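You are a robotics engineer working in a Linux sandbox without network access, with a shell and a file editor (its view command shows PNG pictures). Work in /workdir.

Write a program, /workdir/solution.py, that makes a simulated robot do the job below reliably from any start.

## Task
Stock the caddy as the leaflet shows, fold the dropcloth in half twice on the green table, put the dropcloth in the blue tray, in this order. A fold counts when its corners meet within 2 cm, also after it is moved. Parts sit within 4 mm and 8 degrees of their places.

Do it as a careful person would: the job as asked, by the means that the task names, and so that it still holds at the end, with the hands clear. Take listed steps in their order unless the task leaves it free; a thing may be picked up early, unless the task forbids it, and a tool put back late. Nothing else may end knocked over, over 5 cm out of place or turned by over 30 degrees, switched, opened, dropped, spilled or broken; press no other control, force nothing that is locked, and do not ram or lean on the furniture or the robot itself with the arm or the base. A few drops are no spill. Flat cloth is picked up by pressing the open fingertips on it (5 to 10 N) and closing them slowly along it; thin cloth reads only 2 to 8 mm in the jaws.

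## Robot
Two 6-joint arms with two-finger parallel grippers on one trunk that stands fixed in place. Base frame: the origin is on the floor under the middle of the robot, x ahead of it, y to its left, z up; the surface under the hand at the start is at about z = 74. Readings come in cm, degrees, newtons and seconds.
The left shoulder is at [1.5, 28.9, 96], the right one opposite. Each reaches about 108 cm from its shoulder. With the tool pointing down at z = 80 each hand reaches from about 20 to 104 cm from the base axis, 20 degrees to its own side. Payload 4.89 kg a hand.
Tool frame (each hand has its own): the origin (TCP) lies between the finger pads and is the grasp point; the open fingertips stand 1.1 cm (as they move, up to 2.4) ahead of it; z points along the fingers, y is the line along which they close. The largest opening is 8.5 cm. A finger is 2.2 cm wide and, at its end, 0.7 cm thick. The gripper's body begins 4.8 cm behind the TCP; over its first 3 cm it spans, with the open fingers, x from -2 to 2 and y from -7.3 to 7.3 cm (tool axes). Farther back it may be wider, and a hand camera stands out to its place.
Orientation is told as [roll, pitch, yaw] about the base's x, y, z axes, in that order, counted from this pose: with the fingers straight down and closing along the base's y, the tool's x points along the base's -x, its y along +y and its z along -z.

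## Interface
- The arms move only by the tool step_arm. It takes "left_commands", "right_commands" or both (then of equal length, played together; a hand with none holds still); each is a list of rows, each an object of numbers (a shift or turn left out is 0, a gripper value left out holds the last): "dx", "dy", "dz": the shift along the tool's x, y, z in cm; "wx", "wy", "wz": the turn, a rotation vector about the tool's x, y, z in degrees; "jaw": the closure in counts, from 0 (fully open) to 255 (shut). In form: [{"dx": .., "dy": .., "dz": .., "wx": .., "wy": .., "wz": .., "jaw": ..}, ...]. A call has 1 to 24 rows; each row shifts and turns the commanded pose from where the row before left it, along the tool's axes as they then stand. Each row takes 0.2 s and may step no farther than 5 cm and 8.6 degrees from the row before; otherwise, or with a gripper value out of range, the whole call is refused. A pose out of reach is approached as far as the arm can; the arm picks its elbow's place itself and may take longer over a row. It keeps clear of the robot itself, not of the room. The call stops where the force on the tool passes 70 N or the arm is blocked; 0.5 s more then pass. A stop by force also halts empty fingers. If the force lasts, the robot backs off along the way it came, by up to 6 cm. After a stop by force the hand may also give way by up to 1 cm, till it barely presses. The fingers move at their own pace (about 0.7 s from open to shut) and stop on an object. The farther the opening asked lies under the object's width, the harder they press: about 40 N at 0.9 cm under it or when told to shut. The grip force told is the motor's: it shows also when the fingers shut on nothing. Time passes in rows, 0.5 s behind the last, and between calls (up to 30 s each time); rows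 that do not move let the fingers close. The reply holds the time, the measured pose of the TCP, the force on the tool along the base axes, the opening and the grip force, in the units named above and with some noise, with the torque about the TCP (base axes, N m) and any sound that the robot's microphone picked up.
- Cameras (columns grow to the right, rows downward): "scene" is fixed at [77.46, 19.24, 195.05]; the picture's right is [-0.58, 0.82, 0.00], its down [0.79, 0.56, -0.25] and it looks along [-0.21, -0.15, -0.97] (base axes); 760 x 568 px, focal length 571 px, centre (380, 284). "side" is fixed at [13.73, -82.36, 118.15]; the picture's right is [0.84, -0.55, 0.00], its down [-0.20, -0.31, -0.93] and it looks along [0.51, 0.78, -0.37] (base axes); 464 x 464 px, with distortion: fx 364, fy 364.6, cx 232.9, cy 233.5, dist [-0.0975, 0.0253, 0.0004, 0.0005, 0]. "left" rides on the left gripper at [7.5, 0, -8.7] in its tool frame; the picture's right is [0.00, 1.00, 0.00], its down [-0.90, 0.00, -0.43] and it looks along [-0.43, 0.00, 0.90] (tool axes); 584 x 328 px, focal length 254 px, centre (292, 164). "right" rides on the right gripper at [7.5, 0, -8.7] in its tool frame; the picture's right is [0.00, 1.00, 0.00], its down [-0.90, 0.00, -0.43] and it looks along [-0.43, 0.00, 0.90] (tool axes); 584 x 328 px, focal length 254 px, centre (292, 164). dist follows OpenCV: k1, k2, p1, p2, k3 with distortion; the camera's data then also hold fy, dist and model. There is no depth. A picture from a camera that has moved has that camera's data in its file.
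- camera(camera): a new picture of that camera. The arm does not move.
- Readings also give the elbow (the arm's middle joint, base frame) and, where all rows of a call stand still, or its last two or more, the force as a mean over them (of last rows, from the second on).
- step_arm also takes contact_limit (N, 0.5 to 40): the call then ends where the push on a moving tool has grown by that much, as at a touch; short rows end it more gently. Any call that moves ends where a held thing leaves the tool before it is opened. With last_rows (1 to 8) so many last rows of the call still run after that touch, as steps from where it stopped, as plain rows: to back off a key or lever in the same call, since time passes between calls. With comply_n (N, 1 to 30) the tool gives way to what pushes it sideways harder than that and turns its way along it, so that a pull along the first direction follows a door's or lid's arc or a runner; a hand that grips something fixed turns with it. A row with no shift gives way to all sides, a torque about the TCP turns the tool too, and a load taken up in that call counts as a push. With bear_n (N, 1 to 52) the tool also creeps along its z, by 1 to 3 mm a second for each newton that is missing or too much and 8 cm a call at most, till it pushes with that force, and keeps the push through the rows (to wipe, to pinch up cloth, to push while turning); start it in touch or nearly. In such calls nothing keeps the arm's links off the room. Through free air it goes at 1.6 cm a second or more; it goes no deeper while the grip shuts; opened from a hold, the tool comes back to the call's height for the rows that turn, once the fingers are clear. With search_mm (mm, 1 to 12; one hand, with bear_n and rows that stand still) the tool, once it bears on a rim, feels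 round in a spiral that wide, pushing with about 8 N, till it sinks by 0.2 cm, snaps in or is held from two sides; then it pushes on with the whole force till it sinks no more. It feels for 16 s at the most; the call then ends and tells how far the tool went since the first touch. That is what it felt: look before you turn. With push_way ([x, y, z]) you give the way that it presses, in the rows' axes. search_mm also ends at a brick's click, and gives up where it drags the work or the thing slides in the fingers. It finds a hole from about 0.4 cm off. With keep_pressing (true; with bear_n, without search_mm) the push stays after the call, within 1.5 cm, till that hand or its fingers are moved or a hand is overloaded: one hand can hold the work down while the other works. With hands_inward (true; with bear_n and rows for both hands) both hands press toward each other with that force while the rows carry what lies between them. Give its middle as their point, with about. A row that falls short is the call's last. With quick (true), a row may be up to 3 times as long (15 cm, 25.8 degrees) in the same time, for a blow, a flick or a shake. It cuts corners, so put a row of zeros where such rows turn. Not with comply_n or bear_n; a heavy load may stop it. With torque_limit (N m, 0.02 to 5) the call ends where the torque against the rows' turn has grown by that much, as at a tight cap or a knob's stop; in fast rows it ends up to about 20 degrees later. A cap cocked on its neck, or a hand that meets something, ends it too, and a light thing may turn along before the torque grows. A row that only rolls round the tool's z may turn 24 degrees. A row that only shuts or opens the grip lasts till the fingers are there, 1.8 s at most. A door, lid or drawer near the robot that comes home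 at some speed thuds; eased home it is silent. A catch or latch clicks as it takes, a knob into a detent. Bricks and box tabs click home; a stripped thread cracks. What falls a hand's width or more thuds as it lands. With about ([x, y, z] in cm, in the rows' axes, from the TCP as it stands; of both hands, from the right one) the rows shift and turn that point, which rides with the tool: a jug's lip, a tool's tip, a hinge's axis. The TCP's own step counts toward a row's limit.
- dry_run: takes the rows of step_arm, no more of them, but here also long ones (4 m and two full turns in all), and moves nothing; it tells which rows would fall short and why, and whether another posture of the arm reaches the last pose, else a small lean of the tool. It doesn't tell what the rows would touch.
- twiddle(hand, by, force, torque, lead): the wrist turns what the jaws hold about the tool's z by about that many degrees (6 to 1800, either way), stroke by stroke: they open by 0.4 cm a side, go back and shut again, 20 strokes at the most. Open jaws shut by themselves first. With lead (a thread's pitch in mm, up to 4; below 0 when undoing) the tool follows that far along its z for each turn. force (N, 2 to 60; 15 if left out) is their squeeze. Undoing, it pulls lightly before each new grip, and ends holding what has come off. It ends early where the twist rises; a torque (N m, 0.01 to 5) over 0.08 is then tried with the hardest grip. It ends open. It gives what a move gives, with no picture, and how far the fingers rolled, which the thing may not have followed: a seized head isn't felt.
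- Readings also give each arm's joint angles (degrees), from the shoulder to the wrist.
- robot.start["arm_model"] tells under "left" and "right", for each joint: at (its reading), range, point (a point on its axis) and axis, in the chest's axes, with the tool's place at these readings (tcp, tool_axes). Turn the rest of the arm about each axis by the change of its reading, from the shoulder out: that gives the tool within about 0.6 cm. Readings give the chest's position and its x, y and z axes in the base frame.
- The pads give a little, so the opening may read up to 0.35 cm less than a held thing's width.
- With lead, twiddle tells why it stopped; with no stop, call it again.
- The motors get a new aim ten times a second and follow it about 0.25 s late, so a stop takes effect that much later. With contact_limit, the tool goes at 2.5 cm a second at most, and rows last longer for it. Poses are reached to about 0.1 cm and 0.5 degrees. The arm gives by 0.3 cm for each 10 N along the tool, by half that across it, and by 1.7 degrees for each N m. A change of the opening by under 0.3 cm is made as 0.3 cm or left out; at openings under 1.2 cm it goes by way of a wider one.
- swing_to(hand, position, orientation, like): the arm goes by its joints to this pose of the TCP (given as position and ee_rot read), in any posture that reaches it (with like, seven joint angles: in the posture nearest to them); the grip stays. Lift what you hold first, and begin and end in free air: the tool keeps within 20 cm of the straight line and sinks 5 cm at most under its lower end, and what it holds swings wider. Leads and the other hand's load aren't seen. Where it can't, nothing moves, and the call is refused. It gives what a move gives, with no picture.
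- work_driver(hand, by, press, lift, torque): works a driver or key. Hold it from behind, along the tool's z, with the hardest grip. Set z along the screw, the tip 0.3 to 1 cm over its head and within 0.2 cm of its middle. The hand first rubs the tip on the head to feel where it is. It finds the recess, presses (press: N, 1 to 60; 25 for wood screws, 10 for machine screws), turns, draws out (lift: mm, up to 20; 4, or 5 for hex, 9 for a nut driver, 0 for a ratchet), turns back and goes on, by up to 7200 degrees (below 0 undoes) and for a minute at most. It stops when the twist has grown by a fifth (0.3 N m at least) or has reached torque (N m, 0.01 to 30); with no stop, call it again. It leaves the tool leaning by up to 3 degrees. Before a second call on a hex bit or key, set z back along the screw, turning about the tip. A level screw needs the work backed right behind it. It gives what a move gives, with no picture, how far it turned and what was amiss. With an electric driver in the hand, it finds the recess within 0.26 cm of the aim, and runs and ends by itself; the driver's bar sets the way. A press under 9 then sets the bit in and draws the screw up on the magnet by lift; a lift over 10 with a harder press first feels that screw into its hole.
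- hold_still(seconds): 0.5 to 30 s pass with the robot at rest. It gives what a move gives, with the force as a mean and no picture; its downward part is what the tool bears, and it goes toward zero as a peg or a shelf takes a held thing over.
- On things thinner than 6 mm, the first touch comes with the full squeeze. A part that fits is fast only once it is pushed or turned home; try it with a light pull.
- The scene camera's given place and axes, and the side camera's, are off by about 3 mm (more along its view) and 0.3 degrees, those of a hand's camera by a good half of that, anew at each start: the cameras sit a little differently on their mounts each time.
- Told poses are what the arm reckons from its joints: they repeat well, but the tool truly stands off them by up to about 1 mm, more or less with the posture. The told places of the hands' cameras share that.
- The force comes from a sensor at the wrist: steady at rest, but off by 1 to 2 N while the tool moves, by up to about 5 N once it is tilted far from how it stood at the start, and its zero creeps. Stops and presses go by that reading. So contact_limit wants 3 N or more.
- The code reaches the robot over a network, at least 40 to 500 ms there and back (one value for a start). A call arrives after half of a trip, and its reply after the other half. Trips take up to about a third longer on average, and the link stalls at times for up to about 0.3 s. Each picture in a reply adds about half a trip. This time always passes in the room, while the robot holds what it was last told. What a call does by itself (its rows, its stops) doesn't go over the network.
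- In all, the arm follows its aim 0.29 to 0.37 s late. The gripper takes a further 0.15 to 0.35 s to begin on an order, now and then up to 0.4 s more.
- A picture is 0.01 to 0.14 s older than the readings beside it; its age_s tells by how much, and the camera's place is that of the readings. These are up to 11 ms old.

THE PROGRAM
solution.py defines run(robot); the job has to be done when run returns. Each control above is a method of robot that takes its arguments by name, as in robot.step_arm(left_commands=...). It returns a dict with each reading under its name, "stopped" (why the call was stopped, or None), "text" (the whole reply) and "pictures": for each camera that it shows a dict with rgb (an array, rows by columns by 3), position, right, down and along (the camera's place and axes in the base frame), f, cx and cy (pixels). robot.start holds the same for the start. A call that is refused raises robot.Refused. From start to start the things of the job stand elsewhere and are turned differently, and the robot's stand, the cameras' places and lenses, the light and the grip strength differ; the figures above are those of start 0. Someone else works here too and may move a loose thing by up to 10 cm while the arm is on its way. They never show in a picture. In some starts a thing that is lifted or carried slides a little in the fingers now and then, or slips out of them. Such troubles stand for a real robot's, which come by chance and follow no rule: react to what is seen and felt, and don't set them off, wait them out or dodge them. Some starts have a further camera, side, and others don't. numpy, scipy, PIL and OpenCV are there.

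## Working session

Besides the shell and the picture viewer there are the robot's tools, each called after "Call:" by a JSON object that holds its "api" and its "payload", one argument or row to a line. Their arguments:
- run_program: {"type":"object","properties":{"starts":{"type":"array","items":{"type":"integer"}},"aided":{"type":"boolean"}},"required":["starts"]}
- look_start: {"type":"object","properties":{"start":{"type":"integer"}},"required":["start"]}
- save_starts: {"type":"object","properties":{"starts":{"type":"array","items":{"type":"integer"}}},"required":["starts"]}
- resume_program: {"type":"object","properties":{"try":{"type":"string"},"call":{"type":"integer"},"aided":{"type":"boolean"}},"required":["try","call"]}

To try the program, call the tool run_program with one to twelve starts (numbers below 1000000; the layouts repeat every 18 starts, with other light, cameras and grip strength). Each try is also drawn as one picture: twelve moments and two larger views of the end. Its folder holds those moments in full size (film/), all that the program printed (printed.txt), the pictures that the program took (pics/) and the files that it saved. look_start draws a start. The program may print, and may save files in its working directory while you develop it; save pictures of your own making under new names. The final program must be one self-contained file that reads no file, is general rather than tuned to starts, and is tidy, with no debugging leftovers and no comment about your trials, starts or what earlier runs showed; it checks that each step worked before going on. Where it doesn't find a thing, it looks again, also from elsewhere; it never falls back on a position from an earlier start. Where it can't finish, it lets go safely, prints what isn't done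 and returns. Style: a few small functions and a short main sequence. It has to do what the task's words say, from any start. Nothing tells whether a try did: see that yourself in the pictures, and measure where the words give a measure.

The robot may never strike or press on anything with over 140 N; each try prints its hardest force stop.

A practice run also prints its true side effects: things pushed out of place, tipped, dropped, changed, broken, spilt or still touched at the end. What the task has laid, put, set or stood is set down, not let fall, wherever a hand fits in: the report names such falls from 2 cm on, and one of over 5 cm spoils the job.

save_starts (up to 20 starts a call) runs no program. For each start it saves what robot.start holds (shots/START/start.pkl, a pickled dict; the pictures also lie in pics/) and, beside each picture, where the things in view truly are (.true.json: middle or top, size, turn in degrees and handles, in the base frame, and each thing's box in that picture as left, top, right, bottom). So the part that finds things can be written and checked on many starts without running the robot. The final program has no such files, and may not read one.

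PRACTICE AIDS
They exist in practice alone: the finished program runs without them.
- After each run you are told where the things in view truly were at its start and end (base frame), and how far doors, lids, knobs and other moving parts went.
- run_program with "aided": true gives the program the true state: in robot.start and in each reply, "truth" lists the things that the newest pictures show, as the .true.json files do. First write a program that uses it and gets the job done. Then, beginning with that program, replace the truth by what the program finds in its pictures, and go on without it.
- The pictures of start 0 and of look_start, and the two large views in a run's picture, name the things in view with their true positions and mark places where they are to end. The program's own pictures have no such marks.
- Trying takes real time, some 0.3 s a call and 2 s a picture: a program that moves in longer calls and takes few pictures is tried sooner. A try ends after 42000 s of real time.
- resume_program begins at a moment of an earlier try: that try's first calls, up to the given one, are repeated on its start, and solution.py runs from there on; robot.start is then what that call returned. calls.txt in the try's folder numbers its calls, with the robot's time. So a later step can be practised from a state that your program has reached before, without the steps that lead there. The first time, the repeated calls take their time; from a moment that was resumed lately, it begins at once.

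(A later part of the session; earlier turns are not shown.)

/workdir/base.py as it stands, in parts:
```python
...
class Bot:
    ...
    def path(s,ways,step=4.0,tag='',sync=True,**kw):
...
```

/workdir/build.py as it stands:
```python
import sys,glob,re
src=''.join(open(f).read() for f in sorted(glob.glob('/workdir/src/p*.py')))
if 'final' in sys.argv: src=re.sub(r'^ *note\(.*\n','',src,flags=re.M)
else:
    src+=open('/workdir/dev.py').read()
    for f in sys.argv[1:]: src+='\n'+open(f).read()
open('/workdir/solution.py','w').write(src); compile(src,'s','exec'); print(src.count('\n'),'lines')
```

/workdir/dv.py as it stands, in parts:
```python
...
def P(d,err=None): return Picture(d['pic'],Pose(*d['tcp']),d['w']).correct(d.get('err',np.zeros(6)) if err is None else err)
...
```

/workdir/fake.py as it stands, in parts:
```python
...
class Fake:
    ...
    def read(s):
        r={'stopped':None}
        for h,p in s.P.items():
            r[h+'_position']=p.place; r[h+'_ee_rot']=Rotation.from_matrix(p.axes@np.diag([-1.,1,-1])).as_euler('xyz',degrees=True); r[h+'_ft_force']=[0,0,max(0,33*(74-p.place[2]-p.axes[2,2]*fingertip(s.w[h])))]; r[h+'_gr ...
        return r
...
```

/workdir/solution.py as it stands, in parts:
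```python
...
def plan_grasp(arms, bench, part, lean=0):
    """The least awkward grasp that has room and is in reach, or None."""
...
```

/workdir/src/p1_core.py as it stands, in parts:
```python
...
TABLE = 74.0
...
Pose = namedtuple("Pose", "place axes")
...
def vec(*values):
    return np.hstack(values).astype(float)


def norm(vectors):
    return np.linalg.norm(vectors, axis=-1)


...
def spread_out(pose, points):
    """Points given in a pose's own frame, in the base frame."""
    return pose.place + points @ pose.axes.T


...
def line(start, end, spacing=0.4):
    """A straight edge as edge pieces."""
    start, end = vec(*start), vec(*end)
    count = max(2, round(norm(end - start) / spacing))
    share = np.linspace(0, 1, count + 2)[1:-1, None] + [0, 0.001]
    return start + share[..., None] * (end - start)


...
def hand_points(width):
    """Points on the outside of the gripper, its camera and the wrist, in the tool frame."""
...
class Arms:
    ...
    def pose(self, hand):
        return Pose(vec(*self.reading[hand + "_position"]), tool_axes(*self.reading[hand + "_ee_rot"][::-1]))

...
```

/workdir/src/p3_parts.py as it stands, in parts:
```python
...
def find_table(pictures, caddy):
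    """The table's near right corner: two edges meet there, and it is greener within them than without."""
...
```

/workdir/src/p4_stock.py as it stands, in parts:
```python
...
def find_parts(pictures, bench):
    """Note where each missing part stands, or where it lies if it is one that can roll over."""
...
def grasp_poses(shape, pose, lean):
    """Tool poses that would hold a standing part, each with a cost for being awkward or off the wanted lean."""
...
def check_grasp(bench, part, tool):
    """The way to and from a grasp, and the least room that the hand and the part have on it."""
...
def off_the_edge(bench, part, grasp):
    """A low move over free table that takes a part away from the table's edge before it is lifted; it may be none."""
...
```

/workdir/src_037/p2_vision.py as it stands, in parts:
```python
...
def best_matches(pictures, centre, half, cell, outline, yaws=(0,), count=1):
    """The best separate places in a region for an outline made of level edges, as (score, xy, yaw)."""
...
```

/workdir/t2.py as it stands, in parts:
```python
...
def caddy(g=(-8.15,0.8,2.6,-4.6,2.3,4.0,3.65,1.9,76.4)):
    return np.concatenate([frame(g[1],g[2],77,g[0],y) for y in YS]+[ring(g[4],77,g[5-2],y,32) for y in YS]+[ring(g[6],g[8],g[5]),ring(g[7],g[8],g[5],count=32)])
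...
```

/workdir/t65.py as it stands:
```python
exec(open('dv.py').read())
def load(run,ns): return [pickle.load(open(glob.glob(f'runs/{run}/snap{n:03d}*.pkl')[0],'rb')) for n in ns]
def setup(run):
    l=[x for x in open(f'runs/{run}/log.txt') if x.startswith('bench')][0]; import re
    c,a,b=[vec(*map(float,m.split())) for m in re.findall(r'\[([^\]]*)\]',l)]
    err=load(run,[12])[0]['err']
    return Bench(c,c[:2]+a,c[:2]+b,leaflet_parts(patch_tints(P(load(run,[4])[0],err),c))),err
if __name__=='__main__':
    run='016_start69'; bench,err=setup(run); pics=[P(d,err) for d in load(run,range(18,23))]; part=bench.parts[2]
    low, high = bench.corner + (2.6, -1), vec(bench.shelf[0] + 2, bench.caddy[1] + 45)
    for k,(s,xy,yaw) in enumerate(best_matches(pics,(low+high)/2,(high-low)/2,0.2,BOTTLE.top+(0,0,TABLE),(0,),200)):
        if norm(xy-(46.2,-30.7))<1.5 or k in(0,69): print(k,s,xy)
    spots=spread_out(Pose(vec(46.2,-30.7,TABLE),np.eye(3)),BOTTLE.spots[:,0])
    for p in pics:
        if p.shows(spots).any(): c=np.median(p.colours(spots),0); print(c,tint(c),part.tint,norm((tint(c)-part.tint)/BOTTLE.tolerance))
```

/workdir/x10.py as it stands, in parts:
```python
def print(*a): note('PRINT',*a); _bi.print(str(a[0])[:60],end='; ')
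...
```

```bash
cd /workdir && cat src/p3*.py
```

```text
# ---------------------------------------------------------------- the caddy and its parts

Shape = namedtuple("Shape", "half radius height top spots tolerance width depth flank", defaults=[None])

POT = Shape((0, 0), 2.17, 5.8, np.concatenate([ring(1.81, 5.84), ring(2.19, 5.78)]), ring(1.2, 5.8),
            (0.22, 0.22, 2.5), 4.48, 2.2, line((-2, -1, 0.55), (-2, 1, 0.55), 0.2))
SLEEVE = Shape((0, 0), 1.745, 10, np.concatenate([ring(1.74, 10), ring(0.44, 9.83, count=12)]), ring(1.1, 10),
               (0.32, 0.4, 2.5), 3.5, 3.6, line((-1.7, 0, 1), (-1.7, 0, 9)))
BOTTLE = Shape((0, 0), 1.78, 10, ring(1.055, 10), ring(0.6, 10), (0.4, 0.8, 9), 3.5, 4.8,
               line((-1, 0, 8.8), (-1, 0, 9.7), 0.1))
TAPE = Shape((0, 0), 5.0, 3.6, np.concatenate([ring(5, 3.6, count=72), ring(3.8, 3.6)]), ring(4.45, 3.6),
             (0.25, 0.25, 2.5), 1.24, 1.7)
BLOCK = Shape((4.62, 1.24), 0, 6.6, frame(4.62, 1.24, 6.56), frame(3.5, 0.6, 6.6), (0.1, 0.12, 1.2), 2.5, 3.0)

WELL_X, WELLS_Y = -4.6, (9.6, 3.2, -3.2, -9.6)
HUB, SLOT, PEGS = (4.0, 0.0), (3.8, -10.0), ((6.8, 9.81), (1.0, 9.81))
CADDY_FLOOR, CADDY_TOP = TABLE + 0.9, TABLE + 3.0
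SHELF_TOP = TABLE + 10.0
GOOD_FIT, FAIR_FIT = 0.8, 0.52
RESTING = (1, 1, 0.01, 0.03, 0.03, 5)
CADDY_FRONT = np.concatenate([frame(0.81, 2.6, CADDY_TOP, -8.13, y) for y in WELLS_Y]
                             + [ring(2.3, CADDY_TOP, WELL_X, y, 32) for y in WELLS_Y]
                             + [frame(3.8, 13.02, CADDY_TOP, -5.41)])
CADDY_EDGES = np.concatenate([CADDY_FRONT, ring(3.62, TABLE + 2.35, *HUB), ring(1.95, TABLE + 2.35, *HUB, 32),
                              line((9.2, -7, CADDY_FLOOR), (9.2, 13, CADDY_FLOOR)),
                              line((-1, 13, CADDY_FLOOR), (9.2, 13, CADDY_FLOOR))])


def tint(colour):
    """Redness, blueness and brightness of a colour, on a log scale."""
    red, green, blue = np.log(np.moveaxis(colour, -1, 0) + 4)
    return np.stack([red - green, blue - green, (red + green + blue) / 3], -1)


def patch_tints(picture, caddy):
    """The tints of the colour patches in front of the wells."""
    spots = [placed(frame(0.4, 2, CADDY_TOP, -8.13, y)[:, 0], caddy[:2], caddy[2]) for y in WELLS_Y]
    return tint(np.array([np.median(picture.colours(points), axis=0) for points in spots]))


def outline(shape, eye):
    """The edges of a part that can be seen from eye, all in the part's own frame."""
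    body = 7.6 if shape is BOTTLE else 4.2 if shape is POT else shape.height
    if shape is BLOCK:
        foot = frame(*shape.half, 0.05)
        corners = [vec(4.6, 1.16) * sign for sign in product((-1, 1), repeat=2)]
        corners = [corner for corner in corners if ((eye[:2] - corner) * corner > 0).any()]
    else:
        foot = ring(shape.radius, 0.05, count=72)
        aside = np.degrees(np.arccos(min(1, shape.radius / norm(eye[:2]))))
        corners = [shape.radius * toward(heading(eye) + side * aside) for side in (-1, 1) if aside]
    outward = (foot[:, 1] - foot[:, 0])[:, [1, 0]] * (1, -1)
    foot = foot[(outward * (eye - foot[:, 0])[:, :2]).sum(1) > 0]
    return np.concatenate([shape.top, foot] + [line((*c, 0), (*c, body)) for c in corners])


def fit_part(pictures, shape, pose, spread, solids=()):
    """Refine a part's pose (the middle of its foot, and its axes); returns it with the fit's quality.

    The spread allows for shifts and turns along the tool's axes and for a squeeze between its fingers.
    """
    outlines = [outline(shape, (picture.eye - pose.place) @ pose.axes) for picture in pictures]
    tcp, (_, across, _) = pictures[0].tool.place, pictures[0].tool.axes.T
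    axes = pictures[0].tool.axes if len(spread) > 6 else np.eye(3)
    pivot = tcp if len(spread) > 6 else pose.place

    def moved(numbers):
        rotation = turn(axes @ numbers[3:6])
        return Pose(pivot + axes @ numbers[:3] + rotation @ (pose.place - pivot), rotation @ pose.axes)

    def model(numbers):
        trial = moved(numbers)
        shapes = [spread_out(trial, edges) for edges in outlines]
        return [(picture, edges - numbers[6:].sum() * ((edges - tcp) @ across)[..., None] * across)
                for picture, edges in zip(pictures, shapes)]

    guess = vec(np.zeros(6), spread[6:])
    numbers, quality = fit_edges(model, guess, vec(*spread), solids, (7, 5, 3, 2))
    return moved(numbers), quality


def best_fit(pictures, shape, poses, spread, solids=()):
    """Fit a part from the first guess and, unless that fit is clearly good, from all the others too."""
    best = fit_part(pictures, shape, poses[0], spread, solids)
    if best[1] > GOOD_FIT:
        return best
    other = max((fit_part(pictures, shape, pose, spread, solids) for pose in poses[1:]), key=lambda fit: fit[1])
    return other if other[1] > best[1] + 0.04 else best


def lies(pose):
    return pose.axes[2, 2] < 0.5


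def middle_of(shape, pose):
    return pose.place + pose.axes[:, 2] * shape.height / 2


def resting(shape, xy, yaw, lying):
    """The pose of a part with its middle over a place on the table; lying, it has its top toward the yaw."""
    axes = spin(yaw) @ turn([0, 90 * lying, 0])
    return Pose(vec(xy, TABLE + (shape.radius if lying else shape.height / 2)) - axes[:, 2] * shape.height / 2, axes)


def colour_miss(pictures, part, pose):
    """Under 1 if a thing at this pose has the part's colour and not a rival's; glare washes a colour out."""
    spots = spread_out(pose, (part.shape.flank if lies(pose) else part.shape.spots)[:, 0])
    views = [picture.colours(spots)[picture.shows(spots)] for picture in pictures]
    colours = [np.median(view, axis=0) for view in views if len(view) >= 8]
    if not colours:
        return 9
    colour = np.median([colour for colour in colours if colour.max() <= 235] or colours, axis=0)
    misses = norm((tint(colour) - [part.tint, *part.rivals]) / part.shape.tolerance)
    return misses[0] / (2.6 if colour.max() > 235 else 1.15 + 0.6 * lies(pose)) if misses[0] == misses.min() else 9


def find_resting(pictures, part, lying, centre, half, cell):
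    """Poses at which such a part stands, or else lies on its side, in a region; the best come first."""
    shape, found = part.shape, []
    edges = frame(shape.height / 2, shape.radius, shape.radius) if lying else shape.top
    yaws = range(-90, 90, 4) if lying or shape is BLOCK else (0,)
    flips = range(0, 360, 90 if shape is POT else 180) if lying else (0,)
    for score, xy, yaw in best_matches(pictures, centre, half, cell, edges + (0, 0, TABLE), yaws, 100):
        guesses = [[resting(shape, xy + shift, yaw + flip, lying) for shift in around(0.45)] for flip in flips]
        if (score > 0.2 and len(found) < 12 + 4 * len(flips)
                and min(colour_miss(pictures, part, poses[0]) for poses in guesses) < 1):
            for poses in guesses:
                pose, quality = best_fit(pictures, shape, poses, RESTING)
                pose = resting(shape, middle_of(shape, pose)[:2], heading(pose.axes[:, 1]) - 90, lying)
                found.append((score + quality - (0.15 * colour_miss(pictures, part, pose) if lying else 0), pose))
    note("found", part.name, lying, [(round(score, 2), middle_of(shape, pose)[:2], heading(pose.axes[:, 1]) - 90) for score, pose in sorted(found, key=lambda entry: -entry[0])[:3]])
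    return [pose for score, pose in sorted(found, key=lambda entry: -entry[0]) if score > (0.8 if lying else 1)]


def around(distance):
    return [vec(0, 0)] + [distance * toward(angle) for angle in (0, 180, 90, 270, 45, 225, 135, 315)]


def find_in_hand(picture, shape, held):
    """A held part's pose in the tool frame, starting from its last known one, and the fit's quality."""
    tool = picture.tool
    guesses = [Pose(turn([0, lean, 0]) @ held.place + (shift, 0, slide), turn([0, lean, 0]) @ held.axes)
               for lean, shift in ((0, 0), (0, -0.5), (0, 0.5), (-8, 0), (8, 0), (-16, 0), (16, 0))
               for slide in (0, 0.5, 1, 1.5, 2, 2.5)]
    spread = (0.2, 0.05, 0.15, 0.3, 1, 2 if shape is TAPE else 0.3, 0.06 if shape is TAPE else 1e-4)
    pose, quality = best_fit([picture], shape, [compose(tool, guess) for guess in guesses], spread)
    return relative(tool, pose), quality


def find_caddy(pictures, centre, half):
    """The caddy's x, y and yaw in a region, or None."""
    _, xy, yaw = best_matches(pictures, centre, half, 0.2, CADDY_FRONT, range(-45, 46, 3))[0]
    caddy, quality = fit_caddy(pictures, vec(xy, yaw))
    note("caddy found", caddy, quality)
    return caddy if quality > 0.6 else None


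def fit_caddy(pictures, caddy, solids=()):
    def model(numbers):
        return [(picture, placed(CADDY_EDGES, numbers[:2], numbers[2])) for picture in pictures]

    return fit_edges(model, caddy, vec(1, 1, 3), solids, (7, 5, 3, 2))


def calibrate(pictures, caddy):
    """The caddy's pose and how the camera sits on its mount, from views of the caddy from several sides."""
    def model(numbers):
        return [(picture.correct(numbers[3:]), placed(CADDY_EDGES, numbers[:2], numbers[2])) for picture in pictures]

    spread = vec(1, 1, 3, 0.2, 0.2, 0.2, 0.3, 0.3, 0.3)
    numbers, quality = fit_edges(model, vec(caddy, np.zeros(6)), spread, (), (7, 5, 3, 2))
    note("calibrated", numbers, quality)
    if quality < 0.65:
        raise Setback("the views of the caddy do not agree")
    return numbers[:3], numbers[3:]


def greenness(pictures, points):
    tints = np.concatenate([tint(picture.colours(points))[picture.shows(points)] for picture in pictures])
    return -np.median(tints[:, :2].sum(1)) if len(tints) else 0


def find_table(pictures, caddy):
    """The table's near right corner: two edges meet there, and it is greener within them than without."""
    edges = line((0, 0, TABLE), (0, 50, TABLE)), line((0, 0, TABLE), (35, 0, TABLE))

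    def merit(match):
        score, xy, _ = match
        return score + min(greenness(pictures, edge[:, 0] + vec(xy + 1, 0))
                           - greenness(pictures, edge[:, 0] + vec(xy - 1, 0)) for edge in edges) * 3

    return max(best_matches(pictures, caddy[:2] + (-19, -24), (9, 11), 0.25, np.concatenate(edges), count=30),
               key=merit)[1]


def find_furniture(pictures, caddy):
    """The table's near right corner and the middle of the leaflet shelf's front edge."""
    table = find_table(pictures, caddy)
    grid = level_grid(table + (48, 23), (8, 14), SHELF_TOP - 1.8, 0.2)
    brightness = np.ma.masked_array([tint(picture.colours(grid))[..., 2] for picture in pictures],
                                    [~picture.shows(grid) for picture in pictures])
    out_of_shade = np.ma.median(brightness[:, 4:] - brightness[:, :-4], axis=(0, 2))
    front = grid[out_of_shade.argmax(), 0, 0]
    ends = np.concatenate([line((0, 22.4, SHELF_TOP), (3.5, 22.4, SHELF_TOP), 0.2),
                           line((0, -22.4, SHELF_TOP), (2, -22.4, SHELF_TOP), 0.2),
                           line((0, 20.4, SHELF_TOP), (0, 22.4, SHELF_TOP), 0.2)])
    return table, best_matches(pictures, vec(front, table[1] + 23), (0.08, 10), 0.15, ends)[0][1]
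```

```bash
cd /workdir && python3 - <<'E'
import re
s=open('src/p3_parts.py').read() if __import__('os').path.exists('src/p3_parts.py') else None
import glob
f=glob.glob('src/p3*.py')[0]; s=open(f).read()
a=s.index('def greenness'); b=s.index('def find_furniture')
s=s[:a]+'''def find_table(pictures, caddy):
    """The table's near right corner; the edge of the robot's own frame runs alongside and is left out."""
    edges = np.concatenate([line((0, 0, TABLE), (0, 50, TABLE)), line((0, 0, TABLE), (35, 0, TABLE))])
    nearest, farthest = max(caddy[0] - 20, FRAME_FRONT + 2.5), max(caddy[0] - 7, FRAME_FRONT + 8)
    middle = vec((nearest + farthest) / 2, caddy[1] - 22)
    return best_matches(pictures, middle, ((farthest - nearest) / 2, 9), 0.25, edges)[0][1]


'''+s[b:]
s=s.replace("SHELF_TOP = TABLE + 10.0\n","SHELF_TOP = TABLE + 10.0\nFRAME_FRONT = 16.5\n")
open(f,'w').write(s)
E
grep -n "16\b\|BEAM\|beam" src/p*.py | grep -v "^src/p3" | head; grep -n "def best_matches" -A22 src/p2*.py; grep -n "table = \|def find_furniture" -A2 src_037/p3*.py; grep -n "PATIENCE" src/*.py
cat > t86.py <<'E'
exec(open('t65.py').read().split("if __name__")[0])
import sys,os
from multiprocessing import Pool
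def one(d):
    run=d[5:]
    try: bench,err=setup(run); pics=[P(x,err) for x in load(run,range(1,10))]
    except Exception as e: return None
    c=bench.caddy
    t=find_table(pics,c)
    return (float(norm(t-c[:2]-(-13.4,-19.9))),run,np.round(t,1))
ds=[d for d in sorted(glob.glob('runs/0[1-3][0-9]_start*')) if d[5:8] in sys.argv[1:]]
with Pool(4) as p: M=[m for m in p.map(one,ds) if m]
print(len(M)); print(sorted(M,key=lambda m:-m[0])[:4])
E
time timeout 100 python3 t86.py 026 027 036 037
```

```text
src/p1_core.py:172:    wrist = [ring(4.3, z, count=12)[:, 0] for z in (-8, -12, -16, -20, -25, -30)]
src/p1_core.py:183:    return gap(joint + across * SIDE[hand] * vec(-4, 1, 6, 11, 16)[:, None], solids).min() - 8
src/p2_vision.py:40:            sight = points[:, None] + unit(self.eye - points)[:, None] * np.arange(0.6, 16, 0.4)[:, None]
src/p4_stock.py:128:    for x, y, z, pitch in ((14, -6, 22, -28), (14, 16, 22, -28), (14, 2, 30, 5),
src/p5_sheet.py:134:    outline = largest_patch(np.fmin.reduce([blueness(picture, grid) for picture in pictures]) > 0.16, grid)
src/p6_cloth.py:552:                  for ahead, height in ((-16, 6.5), (-7, 6.5), (3, 3.5), (last, 1.3))]
91:def best_matches(pictures, centre, half, cell, outline, yaws=(0,), count=1):
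92-    """The best separate places in a region for an outline made of level edges, as (score, xy, yaw)."""
93-    grid = level_grid(centre, np.add(half, norm(outline[..., :2]).max()), 0, cell)
94-    levels = np.round(outline[:, 0, 2] * 2)
95-    sums = sum(match_level(pictures, grid + vec(0, 0, part[:, 0, 2].mean()), part, yaws)
96-               for part in (outline[levels == level] for level in set(levels)))
97-    scores = sums[:, 0] / sums[:, 1]
98-    score = np.where((np.abs(grid[..., :2] - centre) <= half).all(-1), scores.max(0), -1)
99-    matches = []
100-    for _ in range(count):
101-        peak = np.unravel_index(score.argmax(), score.shape)
102-        matches.append((score[peak], grid[peak][:2], yaws[scores.argmax(0)[peak]]))
103-        score[norm(grid - grid[peak]) < 1.5] = -1
104-    return matches
105-
106-
107-def nearest_edges(picture, edges, reach):
108-    """For each edge piece: the colour edge across it in the picture, its normal and its weight."""
109-    pixels = picture.pixels(edges)
110-    along = unit(pixels[:, 1] - pixels[:, 0])
111-    normal = along @ [[0, 1], [-1, 0]]
112-    steps = np.arange(-reach - 1.5, reach + 1.6, 0.5)
113-    strip = normal[:, None, None] * steps[:, None, None] + along[:, None, None] * vec(-2, -1, 0, 1, 2)[:, None]
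179:def find_furniture(pictures, caddy):
180-    """The table's near right corner and the middle of the leaflet shelf's front edge."""
181-    corner = np.concatenate([line((0, 0, TABLE), (0, 50, TABLE)), line((0, 0, TABLE), (35, 0, TABLE))])
182:    table = best_matches(pictures, caddy[:2] + (-19, -24), (9, 11), 0.25, corner)[0][1]
183-    grid = level_grid(table + (48, 23), (8, 14), SHELF_TOP - 1.8, 0.2)
184-    brightness = np.ma.masked_array([tint(picture.colours(grid))[..., 2] for picture in pictures],
src/p1_core.py:19:PATIENCE_HOURS = 4.1
src/p1_core.py:206:        if time.time() - self.begun > PATIENCE_HOURS * 3600:
48
[(0.12686512280858936, '027_start133', array([ 25.6, -52.9])), (0.10687255733920051, '037_start165', array([ 25.6, -52.9])), (0.08323516515612686, '027_start128', array([ 20.6, -43. ])), (0.06690076058005025, '026_start121', array([ 25.6, -67.7]))]
real	0m17.760s
user	0m29.496s
sys	0m4.542s
```

```bash
cd /workdir && diff src_037/p4*.py src/p4*.py; diff src_037/p1*.py src/p1*.py; grep -n "pick_up(" src/*.py; (timeout 60 python3 t51.py fold 0 1 2 2>&1 | tail -8 | cut -c1-200) & (timeout 60 python3 t51.py mirror long 3 4 2>&1 | tail -6 | cut -c1-200) & (timeout 60 python3 t51.py again 5 2>&1 | tail -4 | cut -c1-200) & wait
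```

```text
229c229,243
< def pick_up(arms, part, grasp):
---
> def off_the_edge(bench, part, grasp):
>     """A low move over free table that takes a part away from the table's edge before it is lifted; it may be none."""
>     shape, solids = part.shape, bench.solids(part)[1:]
>     body = np.concatenate([shape.top, shape.top * (1, 1, 0), ring(shape.radius, 0)])[:, 0]
>     points = grasp.exit + np.concatenate([spread_out(part.pose, body), spread_out(grasp.tool, hand_points(shape.width))])
>     wanted = bench.corner[1] + 9 - part.pose.place[1] - grasp.exit[1]
>     for length, slant in product(np.arange(wanted, 2, -1.5), (0, 0.6, -0.6, 1.2)):
>         way = vec(slant * length, length, 0)
>         stages = [way * share for share in (0.25, 0.5, 0.75)] + [way + (0, 0, lift) for lift in (0, 3, 6, 10)]
>         if gap(points + np.array(stages)[:, None], solids).min() > 0.9:
>             return way
>     return np.zeros(3)
> 
> 
> def pick_up(arms, bench, part, grasp):
243d256
<     part.held, part.pose = relative(grasp.tool, part.pose), None
245,246c258,261
<     up = shifted(out, (0, 0, CARRY - TABLE - grasp.exit[2]))
<     arms.move(RIGHT, out, out, up, up, step=(0.8, 1, 3, 1))
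---
>     inside = shifted(out, off_the_edge(bench, part, grasp))
>     up = shifted(inside, (0, 0, CARRY - TABLE - grasp.exit[2]))
>     part.held, part.pose = relative(grasp.tool, part.pose), None
>     arms.move(RIGHT, out, out, inside, inside, up, up, step=(0.8, 1, 1, 1, 3, 1))
350c365
<             pick_up(arms, other, grasp)
---
>             pick_up(arms, bench, other, grasp)
363c378
<     pick_up(arms, part, grasp)
---
>     pick_up(arms, bench, part, grasp)
382a398
>             arms.mind_the_time()
4a5
> import time
17a19
> PATIENCE_HOURS = 4.1
199c201
<         self.robot, self.reading = robot, robot.start
---
>         self.robot, self.reading, self.begun = robot, robot.start, time.time()
201a204,207
> 
>     def mind_the_time(self):
>         if time.time() - self.begun > PATIENCE_HOURS * 3600:
>             raise Unfinished("it takes too long")
src/p4_stock.py:243:def pick_up(arms, bench, part, grasp):
src/p4_stock.py:365:            pick_up(arms, bench, other, grasp)
src/p4_stock.py:378:    pick_up(arms, bench, part, grasp)

LAYOUT 5 [ 39. -38.] lane 41  trail (0) cpu0;  diagl[0,0] (0) cpu0;  shortr[-90,0] (0) cpu0;  longl[0,150] (0) cpu0;  shortr[-90,-30] (0) cpu0;  traill[-] (0) cpu0;

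LAYOUT 3 [ 39. -33.] lane 38  trail (0) cpu0;  diagl[0,0] (0) cpu0;  trailr[-] (0) cpu0;  diagr[0,0] (0) cpu0;  longl[0,150] (0) cpu0;  shortr[-90,-30] (0) cpu1;
LAYOUT 4 [ 39. -28.] lane 41  trail (0) cpu0;  diagl[0,0] (0) cpu0;  trailr[-] (0) cpu0;  diagr[0,0] (0) cpu0;  longl[0,150] (0) cpu0;  shortr[-90,-30] (0) cpu0;

LAYOUT 0 [ 44. -28.] lane 38  trail (0) cpu0;  diagl[0,0] (0) cpu0;  shortr[-90,0] (0) cpu1; hem [[7.0, 80.0], [10.0, 46.0]]  F1 (0) cpu0;  F2 (0) cpu1;  carry (0) cpu0;
LAYOUT 1 [ 54. -23.] lane 41  trail (0) cpu0;  diagl[0,0] (0) cpu0;  shortr[-90,0] (0) cpu1; hem [[9.0, 89.0], [7.0, 54.0]]  F1 (0) cpu0;  F2 (0) cpu1;  carry (0) cpu0;
LAYOUT 2 [ 34. -23.] lane 39  trail (0) cpu0;  diagl[0,0] (0) cpu0;  shortr[-90,0] (0) cpu1; hem [[7.0, 74.0], [16.0, 40.0]]  F1 (0) cpu0;  F2 (0) cpu1;  carry (0) cpu0;
```

```bash
cd /workdir && sed -n 225,266p src/p4*.py && sed -n 345,420p src/p4*.py && grep -n "def setup" -A16 t65.py && grep -n "^def \|^class \|    def " src/p4*.py
```

```text
def holds(arms, part):
    return abs(arms.width(RIGHT) - part.shape.width) < 0.4 and arms.squeeze(RIGHT) > 4


def off_the_edge(bench, part, grasp):
    """A low move over free table that takes a part away from the table's edge before it is lifted; it may be none."""
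    shape, solids = part.shape, bench.solids(part)[1:]
    body = np.concatenate([shape.top, shape.top * (1, 1, 0), ring(shape.radius, 0)])[:, 0]
    points = grasp.exit + np.concatenate([spread_out(part.pose, body), spread_out(grasp.tool, hand_points(shape.width))])
    wanted = bench.corner[1] + 9 - part.pose.place[1] - grasp.exit[1]
    for length, slant in product(np.arange(wanted, 2, -1.5), (0, 0.6, -0.6, 1.2)):
        way = vec(slant * length, length, 0)
        stages = [way * share for share in (0.25, 0.5, 0.75)] + [way + (0, 0, lift) for lift in (0, 3, 6, 10)]
        if gap(points + np.array(stages)[:, None], solids).min() > 0.9:
            return way
    return np.zeros(3)


def pick_up(arms, bench, part, grasp):
    """Take a part and lift it over the others; its pose in the tool frame goes into part.held."""
    shape = part.shape
    arms.move(RIGHT, grasp.over, width=shape.width + 1.4)
    if arms.feel(RIGHT, grasp.hover, grasp.tool):
        guesses = [shifted(part.pose, vec(shift, 0)) for shift in around(0.4)]
        pose, quality = best_fit([arms.look(RIGHT)], shape, guesses, RESTING)
        note("before closing", pose.place - part.pose.place, quality)
        if quality > FAIR_FIT - (0.22 if lies(pose) else 0.1) and norm(pose.place - part.pose.place) < 0.6:
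            arms.grip([RIGHT], shape.width - (0.4 if shape is TAPE else 0.7))
    if not holds(arms, part):
        arms.grip([RIGHT], shape.width + 1.4)
        arms.move(RIGHT, grasp.hover, grasp.over, step=1.5)
        raise Setback("the fingers did not get hold of it")
    out = shifted(grasp.tool, grasp.exit)
    inside = shifted(out, off_the_edge(bench, part, grasp))
    up = shifted(inside, (0, 0, CARRY - TABLE - grasp.exit[2]))
    part.held, part.pose = relative(grasp.tool, part.pose), None
    arms.move(RIGHT, out, out, inside, inside, up, up, step=(0.8, 1, 1, 1, 3, 1))


def carrying(held, pose):
    """The tool pose that brings a held part to this pose."""
    return compose(pose, relative(held, Pose(np.zeros(3), np.eye(3))))
            part.pose = Pose(spot.place, spin(angle))
            return let_go(arms, part)
    raise Unfinished(f"there is no room to put the {part.name} down")


def is_seated(pictures, bench, part):
    seat = bench.in_caddy(part.seat, CADDY_FLOOR)
    pose, quality = fit_part(pictures, part.shape, seat, (0.3, 0.3, 0.2, 1, 1, 2), bench.part_solids(part))
    note("seated?", part.name, pose.place - seat.place, quality)
    return quality > 0.42 and norm(pose.place - seat.place) < 0.7


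def make_room(arms, bench, part):
    """Move the nearest loose neighbour of a part out of the way."""
    others = [other for other in bench.parts if other.pose and other is not part]
    way_in = Solid(part.pose.place[:2] - (6, 0), 0, vec(6, 0), 5, TABLE - 20, SHELF_TOP + 20)
    for other in sorted(others, key=lambda other: gap(other.pose.place, [way_in]))[:3]:
        locate_part(arms, bench, other)
        grasp = plan_grasp(arms, bench, other)
        if grasp:
            pick_up(arms, bench, other, grasp)
            return set_aside(arms, bench, other, way_in)
    raise Setback("there is no room to take hold of it")


def advance(arms, bench, part):
    """Bring a part into its seat, or at least a step nearer to that."""
    locate_part(arms, bench, part)
    upright = Pose(bench.in_caddy(part.seat, CADDY_FLOOR + part.shape.height - part.shape.depth + 1).place, tool_axes())
    lean = 0 if arms.reaches({RIGHT: [at_height(upright, CARRY), upright]}) else 15
    grasp = plan_grasp(arms, bench, part, lean)
    if grasp is None:
        return make_room(arms, bench, part)
    pick_up(arms, bench, part, grasp)
    if grasp.tool.axes[2, 2] > -toward(lean + 2)[0] or not insert(arms, bench, part):
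        return set_aside(arms, bench, part)
    let_go(arms, part)
    part.seated = is_seated([arms.look(RIGHT)], bench, part)


def recover(arms, bench):
    """After a setback: put down what is held and look the table over again."""
    for part in bench.parts:
        if part.held and holds(arms, part):
            set_aside(arms, bench, part)
        part.held = None
    survey(arms, bench)


def stock_caddy(arms, bench):
    """Seat the parts in the leaflet's order; one that will not go in is tried again after the others."""
    for part in bench.parts * 2:
        for _ in range(6):
            arms.mind_the_time()
            try:
                if not part.seated:
                    advance(arms, bench, part)
            except Setback as setback:
                print(f"{part.name}: {setback}")
                insist(recover, arms, bench)
    left_over = [part.name for part in bench.parts if not part.seated]
    if left_over:
        raise Unfinished(f"not in the caddy: {', '.join(left_over)}")
3:def setup(run):
4-    l=[x for x in open(f'runs/{run}/log.txt') if x.startswith('bench')][0]; import re
5-    c,a,b=[vec(*map(float,m.split())) for m in re.findall(r'\[([^\]]*)\]',l)]
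6-    err=load(run,[12])[0]['err']
7-    return Bench(c,c[:2]+a,c[:2]+b,leaflet_parts(patch_tints(P(load(run,[4])[0],err),c))),err
8-if __name__=='__main__':
9-    run='016_start69'; bench,err=setup(run); pics=[P(d,err) for d in load(run,range(18,23))]; part=bench.parts[2]
10-    low, high = bench.corner + (2.6, -1), vec(bench.shelf[0] + 2, bench.caddy[1] + 45)
11-    for k,(s,xy,yaw) in enumerate(best_matches(pics,(low+high)/2,(high-low)/2,0.2,BOTTLE.top+(0,0,TABLE),(0,),200)):
12-        if norm(xy-(46.2,-30.7))<1.5 or k in(0,69): print(k,s,xy)
13-    spots=spread_out(Pose(vec(46.2,-30.7,TABLE),np.eye(3)),BOTTLE.spots[:,0])
14-    for p in pics:
15-        if p.shows(spots).any(): c=np.median(p.colours(spots),0); print(c,tint(c),part.tint,norm((tint(c)-part.tint)/BOTTLE.tolerance))
8:class Part:
11:    def __init__(self, name, shape, colour, seat, rim, rivals=()):
17:def leaflet_parts(patches):
27:def solid_of(shape, pose):
36:class Bench:
39:    def __init__(self, caddy, corner, shelf, parts):
42:    def in_caddy(self, xy, z):
45:    def caddy_solids(self):
51:    def stocked_caddy(self):
54:    def part_solids(self, without=None):
58:    def furniture(self):
65:    def solids(self, without=None):
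69:def survey_views(arms, caddy):
76:def rise(arms, hand, height=CARRY + 4.5):
84:def study_bench(arms):
106:def missing_parts(bench):
110:def find_parts(pictures, bench):
121:def survey(arms, bench):
134:def locate_caddy(picture, bench, solids):
144:def locate_part(arms, bench, part):
160:def lying_grasp_poses(shape, pose):
170:def grasp_poses(shape, pose, lean):
186:def check_grasp(bench, part, tool):
207:def plan_grasp(arms, bench, part, lean=0):
225:def holds(arms, part):
229:def off_the_edge(bench, part, grasp):
243:def pick_up(arms, bench, part, grasp):
264:def carrying(held, pose):
269:def plan_release(arms, bench, part, spot, turns):
283:def measure_held(arms, bench, part):
295:def insert(arms, bench, part):
302:    def tool(xy, z):
322:def let_go(arms, part):
329:def set_aside(arms, bench, part, *keep_free):
350:def is_seated(pictures, bench, part):
357:def make_room(arms, bench, part):
370:def advance(arms, bench, part):
385:def recover(arms, bench):
394:def stock_caddy(arms, bench):
```

```bash
cd /workdir && python3 - <<'E'
import glob
f=glob.glob('src/p4*.py')[0]; s=open(f).read()
s=s.replace("""    points = grasp.exit + np.concatenate([spread_out(part.pose, body), spread_out(grasp.tool, hand_points(shape.width))])
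""","""    hand = spread_out(grasp.tool, hand_points(shape.width))
    points = np.concatenate([spread_out(part.pose, body), hand]) + grasp.exit
""")
open(f,'w').write(s)
E
sed -n 56,67p src/p4*.py; sed -n 186,223p src/p4*.py
cat > t87.py <<'E'
exec(open('t65.py').read().split("if __name__")[0])
from multiprocessing import Pool
class A:
    def reaches(self,*a,**k): return True
def one(run):
    bench,err=setup(run); pics=[P(x,err) for x in load(run,range(1,10))]
    find_parts(pics,bench); out=[]
    for p in bench.parts:
        if p.pose is None: continue
        g=None
        for t in grasp_poses(p.shape,p.pose,0):
            t=t[1] if not isinstance(t,Pose) else t
            g=check_grasp(bench,p,t)
            if g: 
                g=g if hasattr(g,'exit') else [x for x in g if hasattr(x,'exit')][0]; break
        if g:
            w=off_the_edge(bench,p,g)
            d=p.pose.place[1]-bench.corner[1]
            if d<9 or norm(w): out.append(f"{p.name} d{d:.0f} {np.round(w[:2],1)}")
    return run,out
with Pool(4) as q:
    for r in q.map(one,['037_start165','037_start166','037_start168','037_start170']): print(r)
E
timeout 100 python3 t87.py 2>&1 | tail -6 | cut -c1-300
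```

```text
        return [solid_of(part.shape, pose) for part, pose in poses if pose and part is not without]

    def furniture(self):
        """The table, and the leaflet's stand with its shelf, legs and sloping board."""
        return [Solid(self.corner + (35, 63), 0, vec(35, 63), 0, 0, TABLE),
                Solid(self.shelf + (10, 0), 0, vec(10, 22.4), 0, SHELF_TOP - 1.8, SHELF_TOP),
                *(Solid(self.shelf + (12.5, y), 0, vec(10, 1.2), 0, TABLE, SHELF_TOP) for y in (-19.2, 19.2)),
                Solid(self.shelf + (11, 0), 0, vec(10, 21.5), 0, SHELF_TOP, SHELF_TOP + 27, 0.72)]

    def solids(self, without=None):
        return self.furniture() + self.caddy_solids() + self.part_solids(without)

def check_grasp(bench, part, tool):
    """The way to and from a grasp, and the least room that the hand and the part have on it."""
    shape, solids = part.shape, bench.solids(part)
    hand = spread_out(tool, hand_points(shape.width + 1.4))
    body = hand[(hand - tool.place) @ tool.axes[:, 2] < -5]
    back = -6 * tool.axes[:, 2]
    over = back + (0, 0, max(0, CARRY - hand[:, 2].min() - back[2]))
    room = min(gap(hand, solids).min(), gap(body, [solid_of(shape, part.pose)]).min(),
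               forearm_room(RIGHT, tool, solids),
               *(gap(hand + back + (over - back) * share, solids).min() for share in (0, 0.3, 0.6)))
    rim = spread_out(part.pose, np.concatenate([shape.top[:, 0], shape.top[:, 0] * (1, 1, not lies(part.pose))]))
    overlap = rim[:, 0].max() - bench.shelf[0] + 1.2 if rim[:, 1].min() < bench.shelf[1] + 23.5 else 0
    exits = [vec(0, 0, 0.4)]
    if overlap > 0:
        exits = [vec(-overlap, overlap * slant, 0.4) for slant in (0, -0.6, 0.6, -1.2, 1.2, -2, 2)]
    both = np.concatenate([hand, rim])
    rooms = [min(gap(both + way + (0, 0, lift), solids).min() for lift in (0, 3, 6)) for way in exits]
    best = int(np.argmax(np.minimum(rooms, 0.8)))
    return min(room, rooms[best]), Grasp(tool, shifted(tool, back), shifted(tool, over), exits[best])


def plan_grasp(arms, bench, part, lean=0):
    """The least awkward grasp that has room and is in reach, or None."""
    rated = []
    tools = lying_grasp_poses(part.shape, part.pose) if lies(part.pose) else grasp_poses(part.shape, part.pose, lean)
    for cost, tool in sorted(tools, key=lambda entry: entry[0]):
        if len(rated) > 6 and max(entry[0] for entry in rated) > 1.1 - cost:
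            break
        room, grasp = check_grasp(bench, part, tool)
        if room > 0.25:
            rated.append((min(room, 1.1) - cost, room, grasp))
    for _, room, grasp in sorted(rated, key=lambda entry: -entry[0])[:25]:
        lifted = shifted(grasp.tool, grasp.exit + (0, 0, CARRY - TABLE))
        if arms.reaches({RIGHT: [grasp.over, grasp.hover, grasp.tool, lifted]}):
            note("grasp", part.name, room, grasp.tool.place, grasp.tool.axes[:, 2], heading(-grasp.tool.axes[:, 0]), grasp.exit)
            return grasp
    return None
```

```bash
cd /workdir && cat > t87.py <<'E'
exec(open('t65.py').read().split("if __name__")[0])
class A:
    def reaches(self,*a,**k): return True
note=lambda *a:None
bench,err=setup('037_start165')
P_=bench.parts; c=bench.corner
for p,xy in zip(P_,[(28,16),(36,40),(40,4),(6,3),(14,3.2),(30,5),(25,30),(32,24),(22,3)]):
    p.pose=Pose(vec(c+xy,TABLE),np.eye(3))
for p in P_:
    if p.pose is None or p.pose.place[1]-c[1]>9: continue
    t=time.time(); g=plan_grasp(A(),bench,p)
    print(p.name,np.round(p.pose.place[:2]-c), None if g is None else np.round(off_the_edge(bench,p,g),1), round(time.time()-t,1),flush=True)
E
timeout 40 python3 t87.py 2>&1 | tail -8 | cut -c1-200; sed -i 's/^PATIENCE_HOURS = .*/PATIENCE_HOURS = 2.75/' src/p1_core.py; python3 build.py final && python3 lint.py; grep -n "mind_the_time" solution.py; sed -n '/^def run/,$p' solution.py
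```

```text
filler bottle [40.  4.] [0. 5. 0.] 0.1
roller sleeve [6. 3.] [0. 0. 0.] 0.1
roller sleeve [14.  3.] [0. 0. 0.] 0.2
sample pot [30.  5.] [0. 4. 0.] 0.1
sample pot [22.  3.] [0. 0. 0.] 0.1
1797 lines
undefined set()
unused {'__init__', '_'}
long 0 []
blank3 0
204:    def mind_the_time(self):
1030:            arms.mind_the_time()
1669:        arms.mind_the_time()
1755:        arms.mind_the_time()
def run(robot):
    arms = Arms(robot)
    to_do = ["stocking the caddy", "folding the dropcloth and putting it in the tray"]
    try:
        bench = insist(study_bench, arms)
        stock_caddy(arms, bench)
        to_do.pop(0)
        stow_cloth(arms, bench)
        print("The job is done.")
    except Unfinished as trouble:
        print(f"Not done: {'; '.join(to_do)} ({trouble}).")
    for hand in HANDS:
        with suppress(Setback):
            clear_hand(arms, hand)
```

```bash
cd /workdir && sed -i 's/^PATIENCE_HOURS = .*/PATIENCE_HOURS = 2.7/' src/p1_core.py && python3 build.py final && cp solution.py final_038.py && cp -r src src_038
```

```text
1797 lines
```

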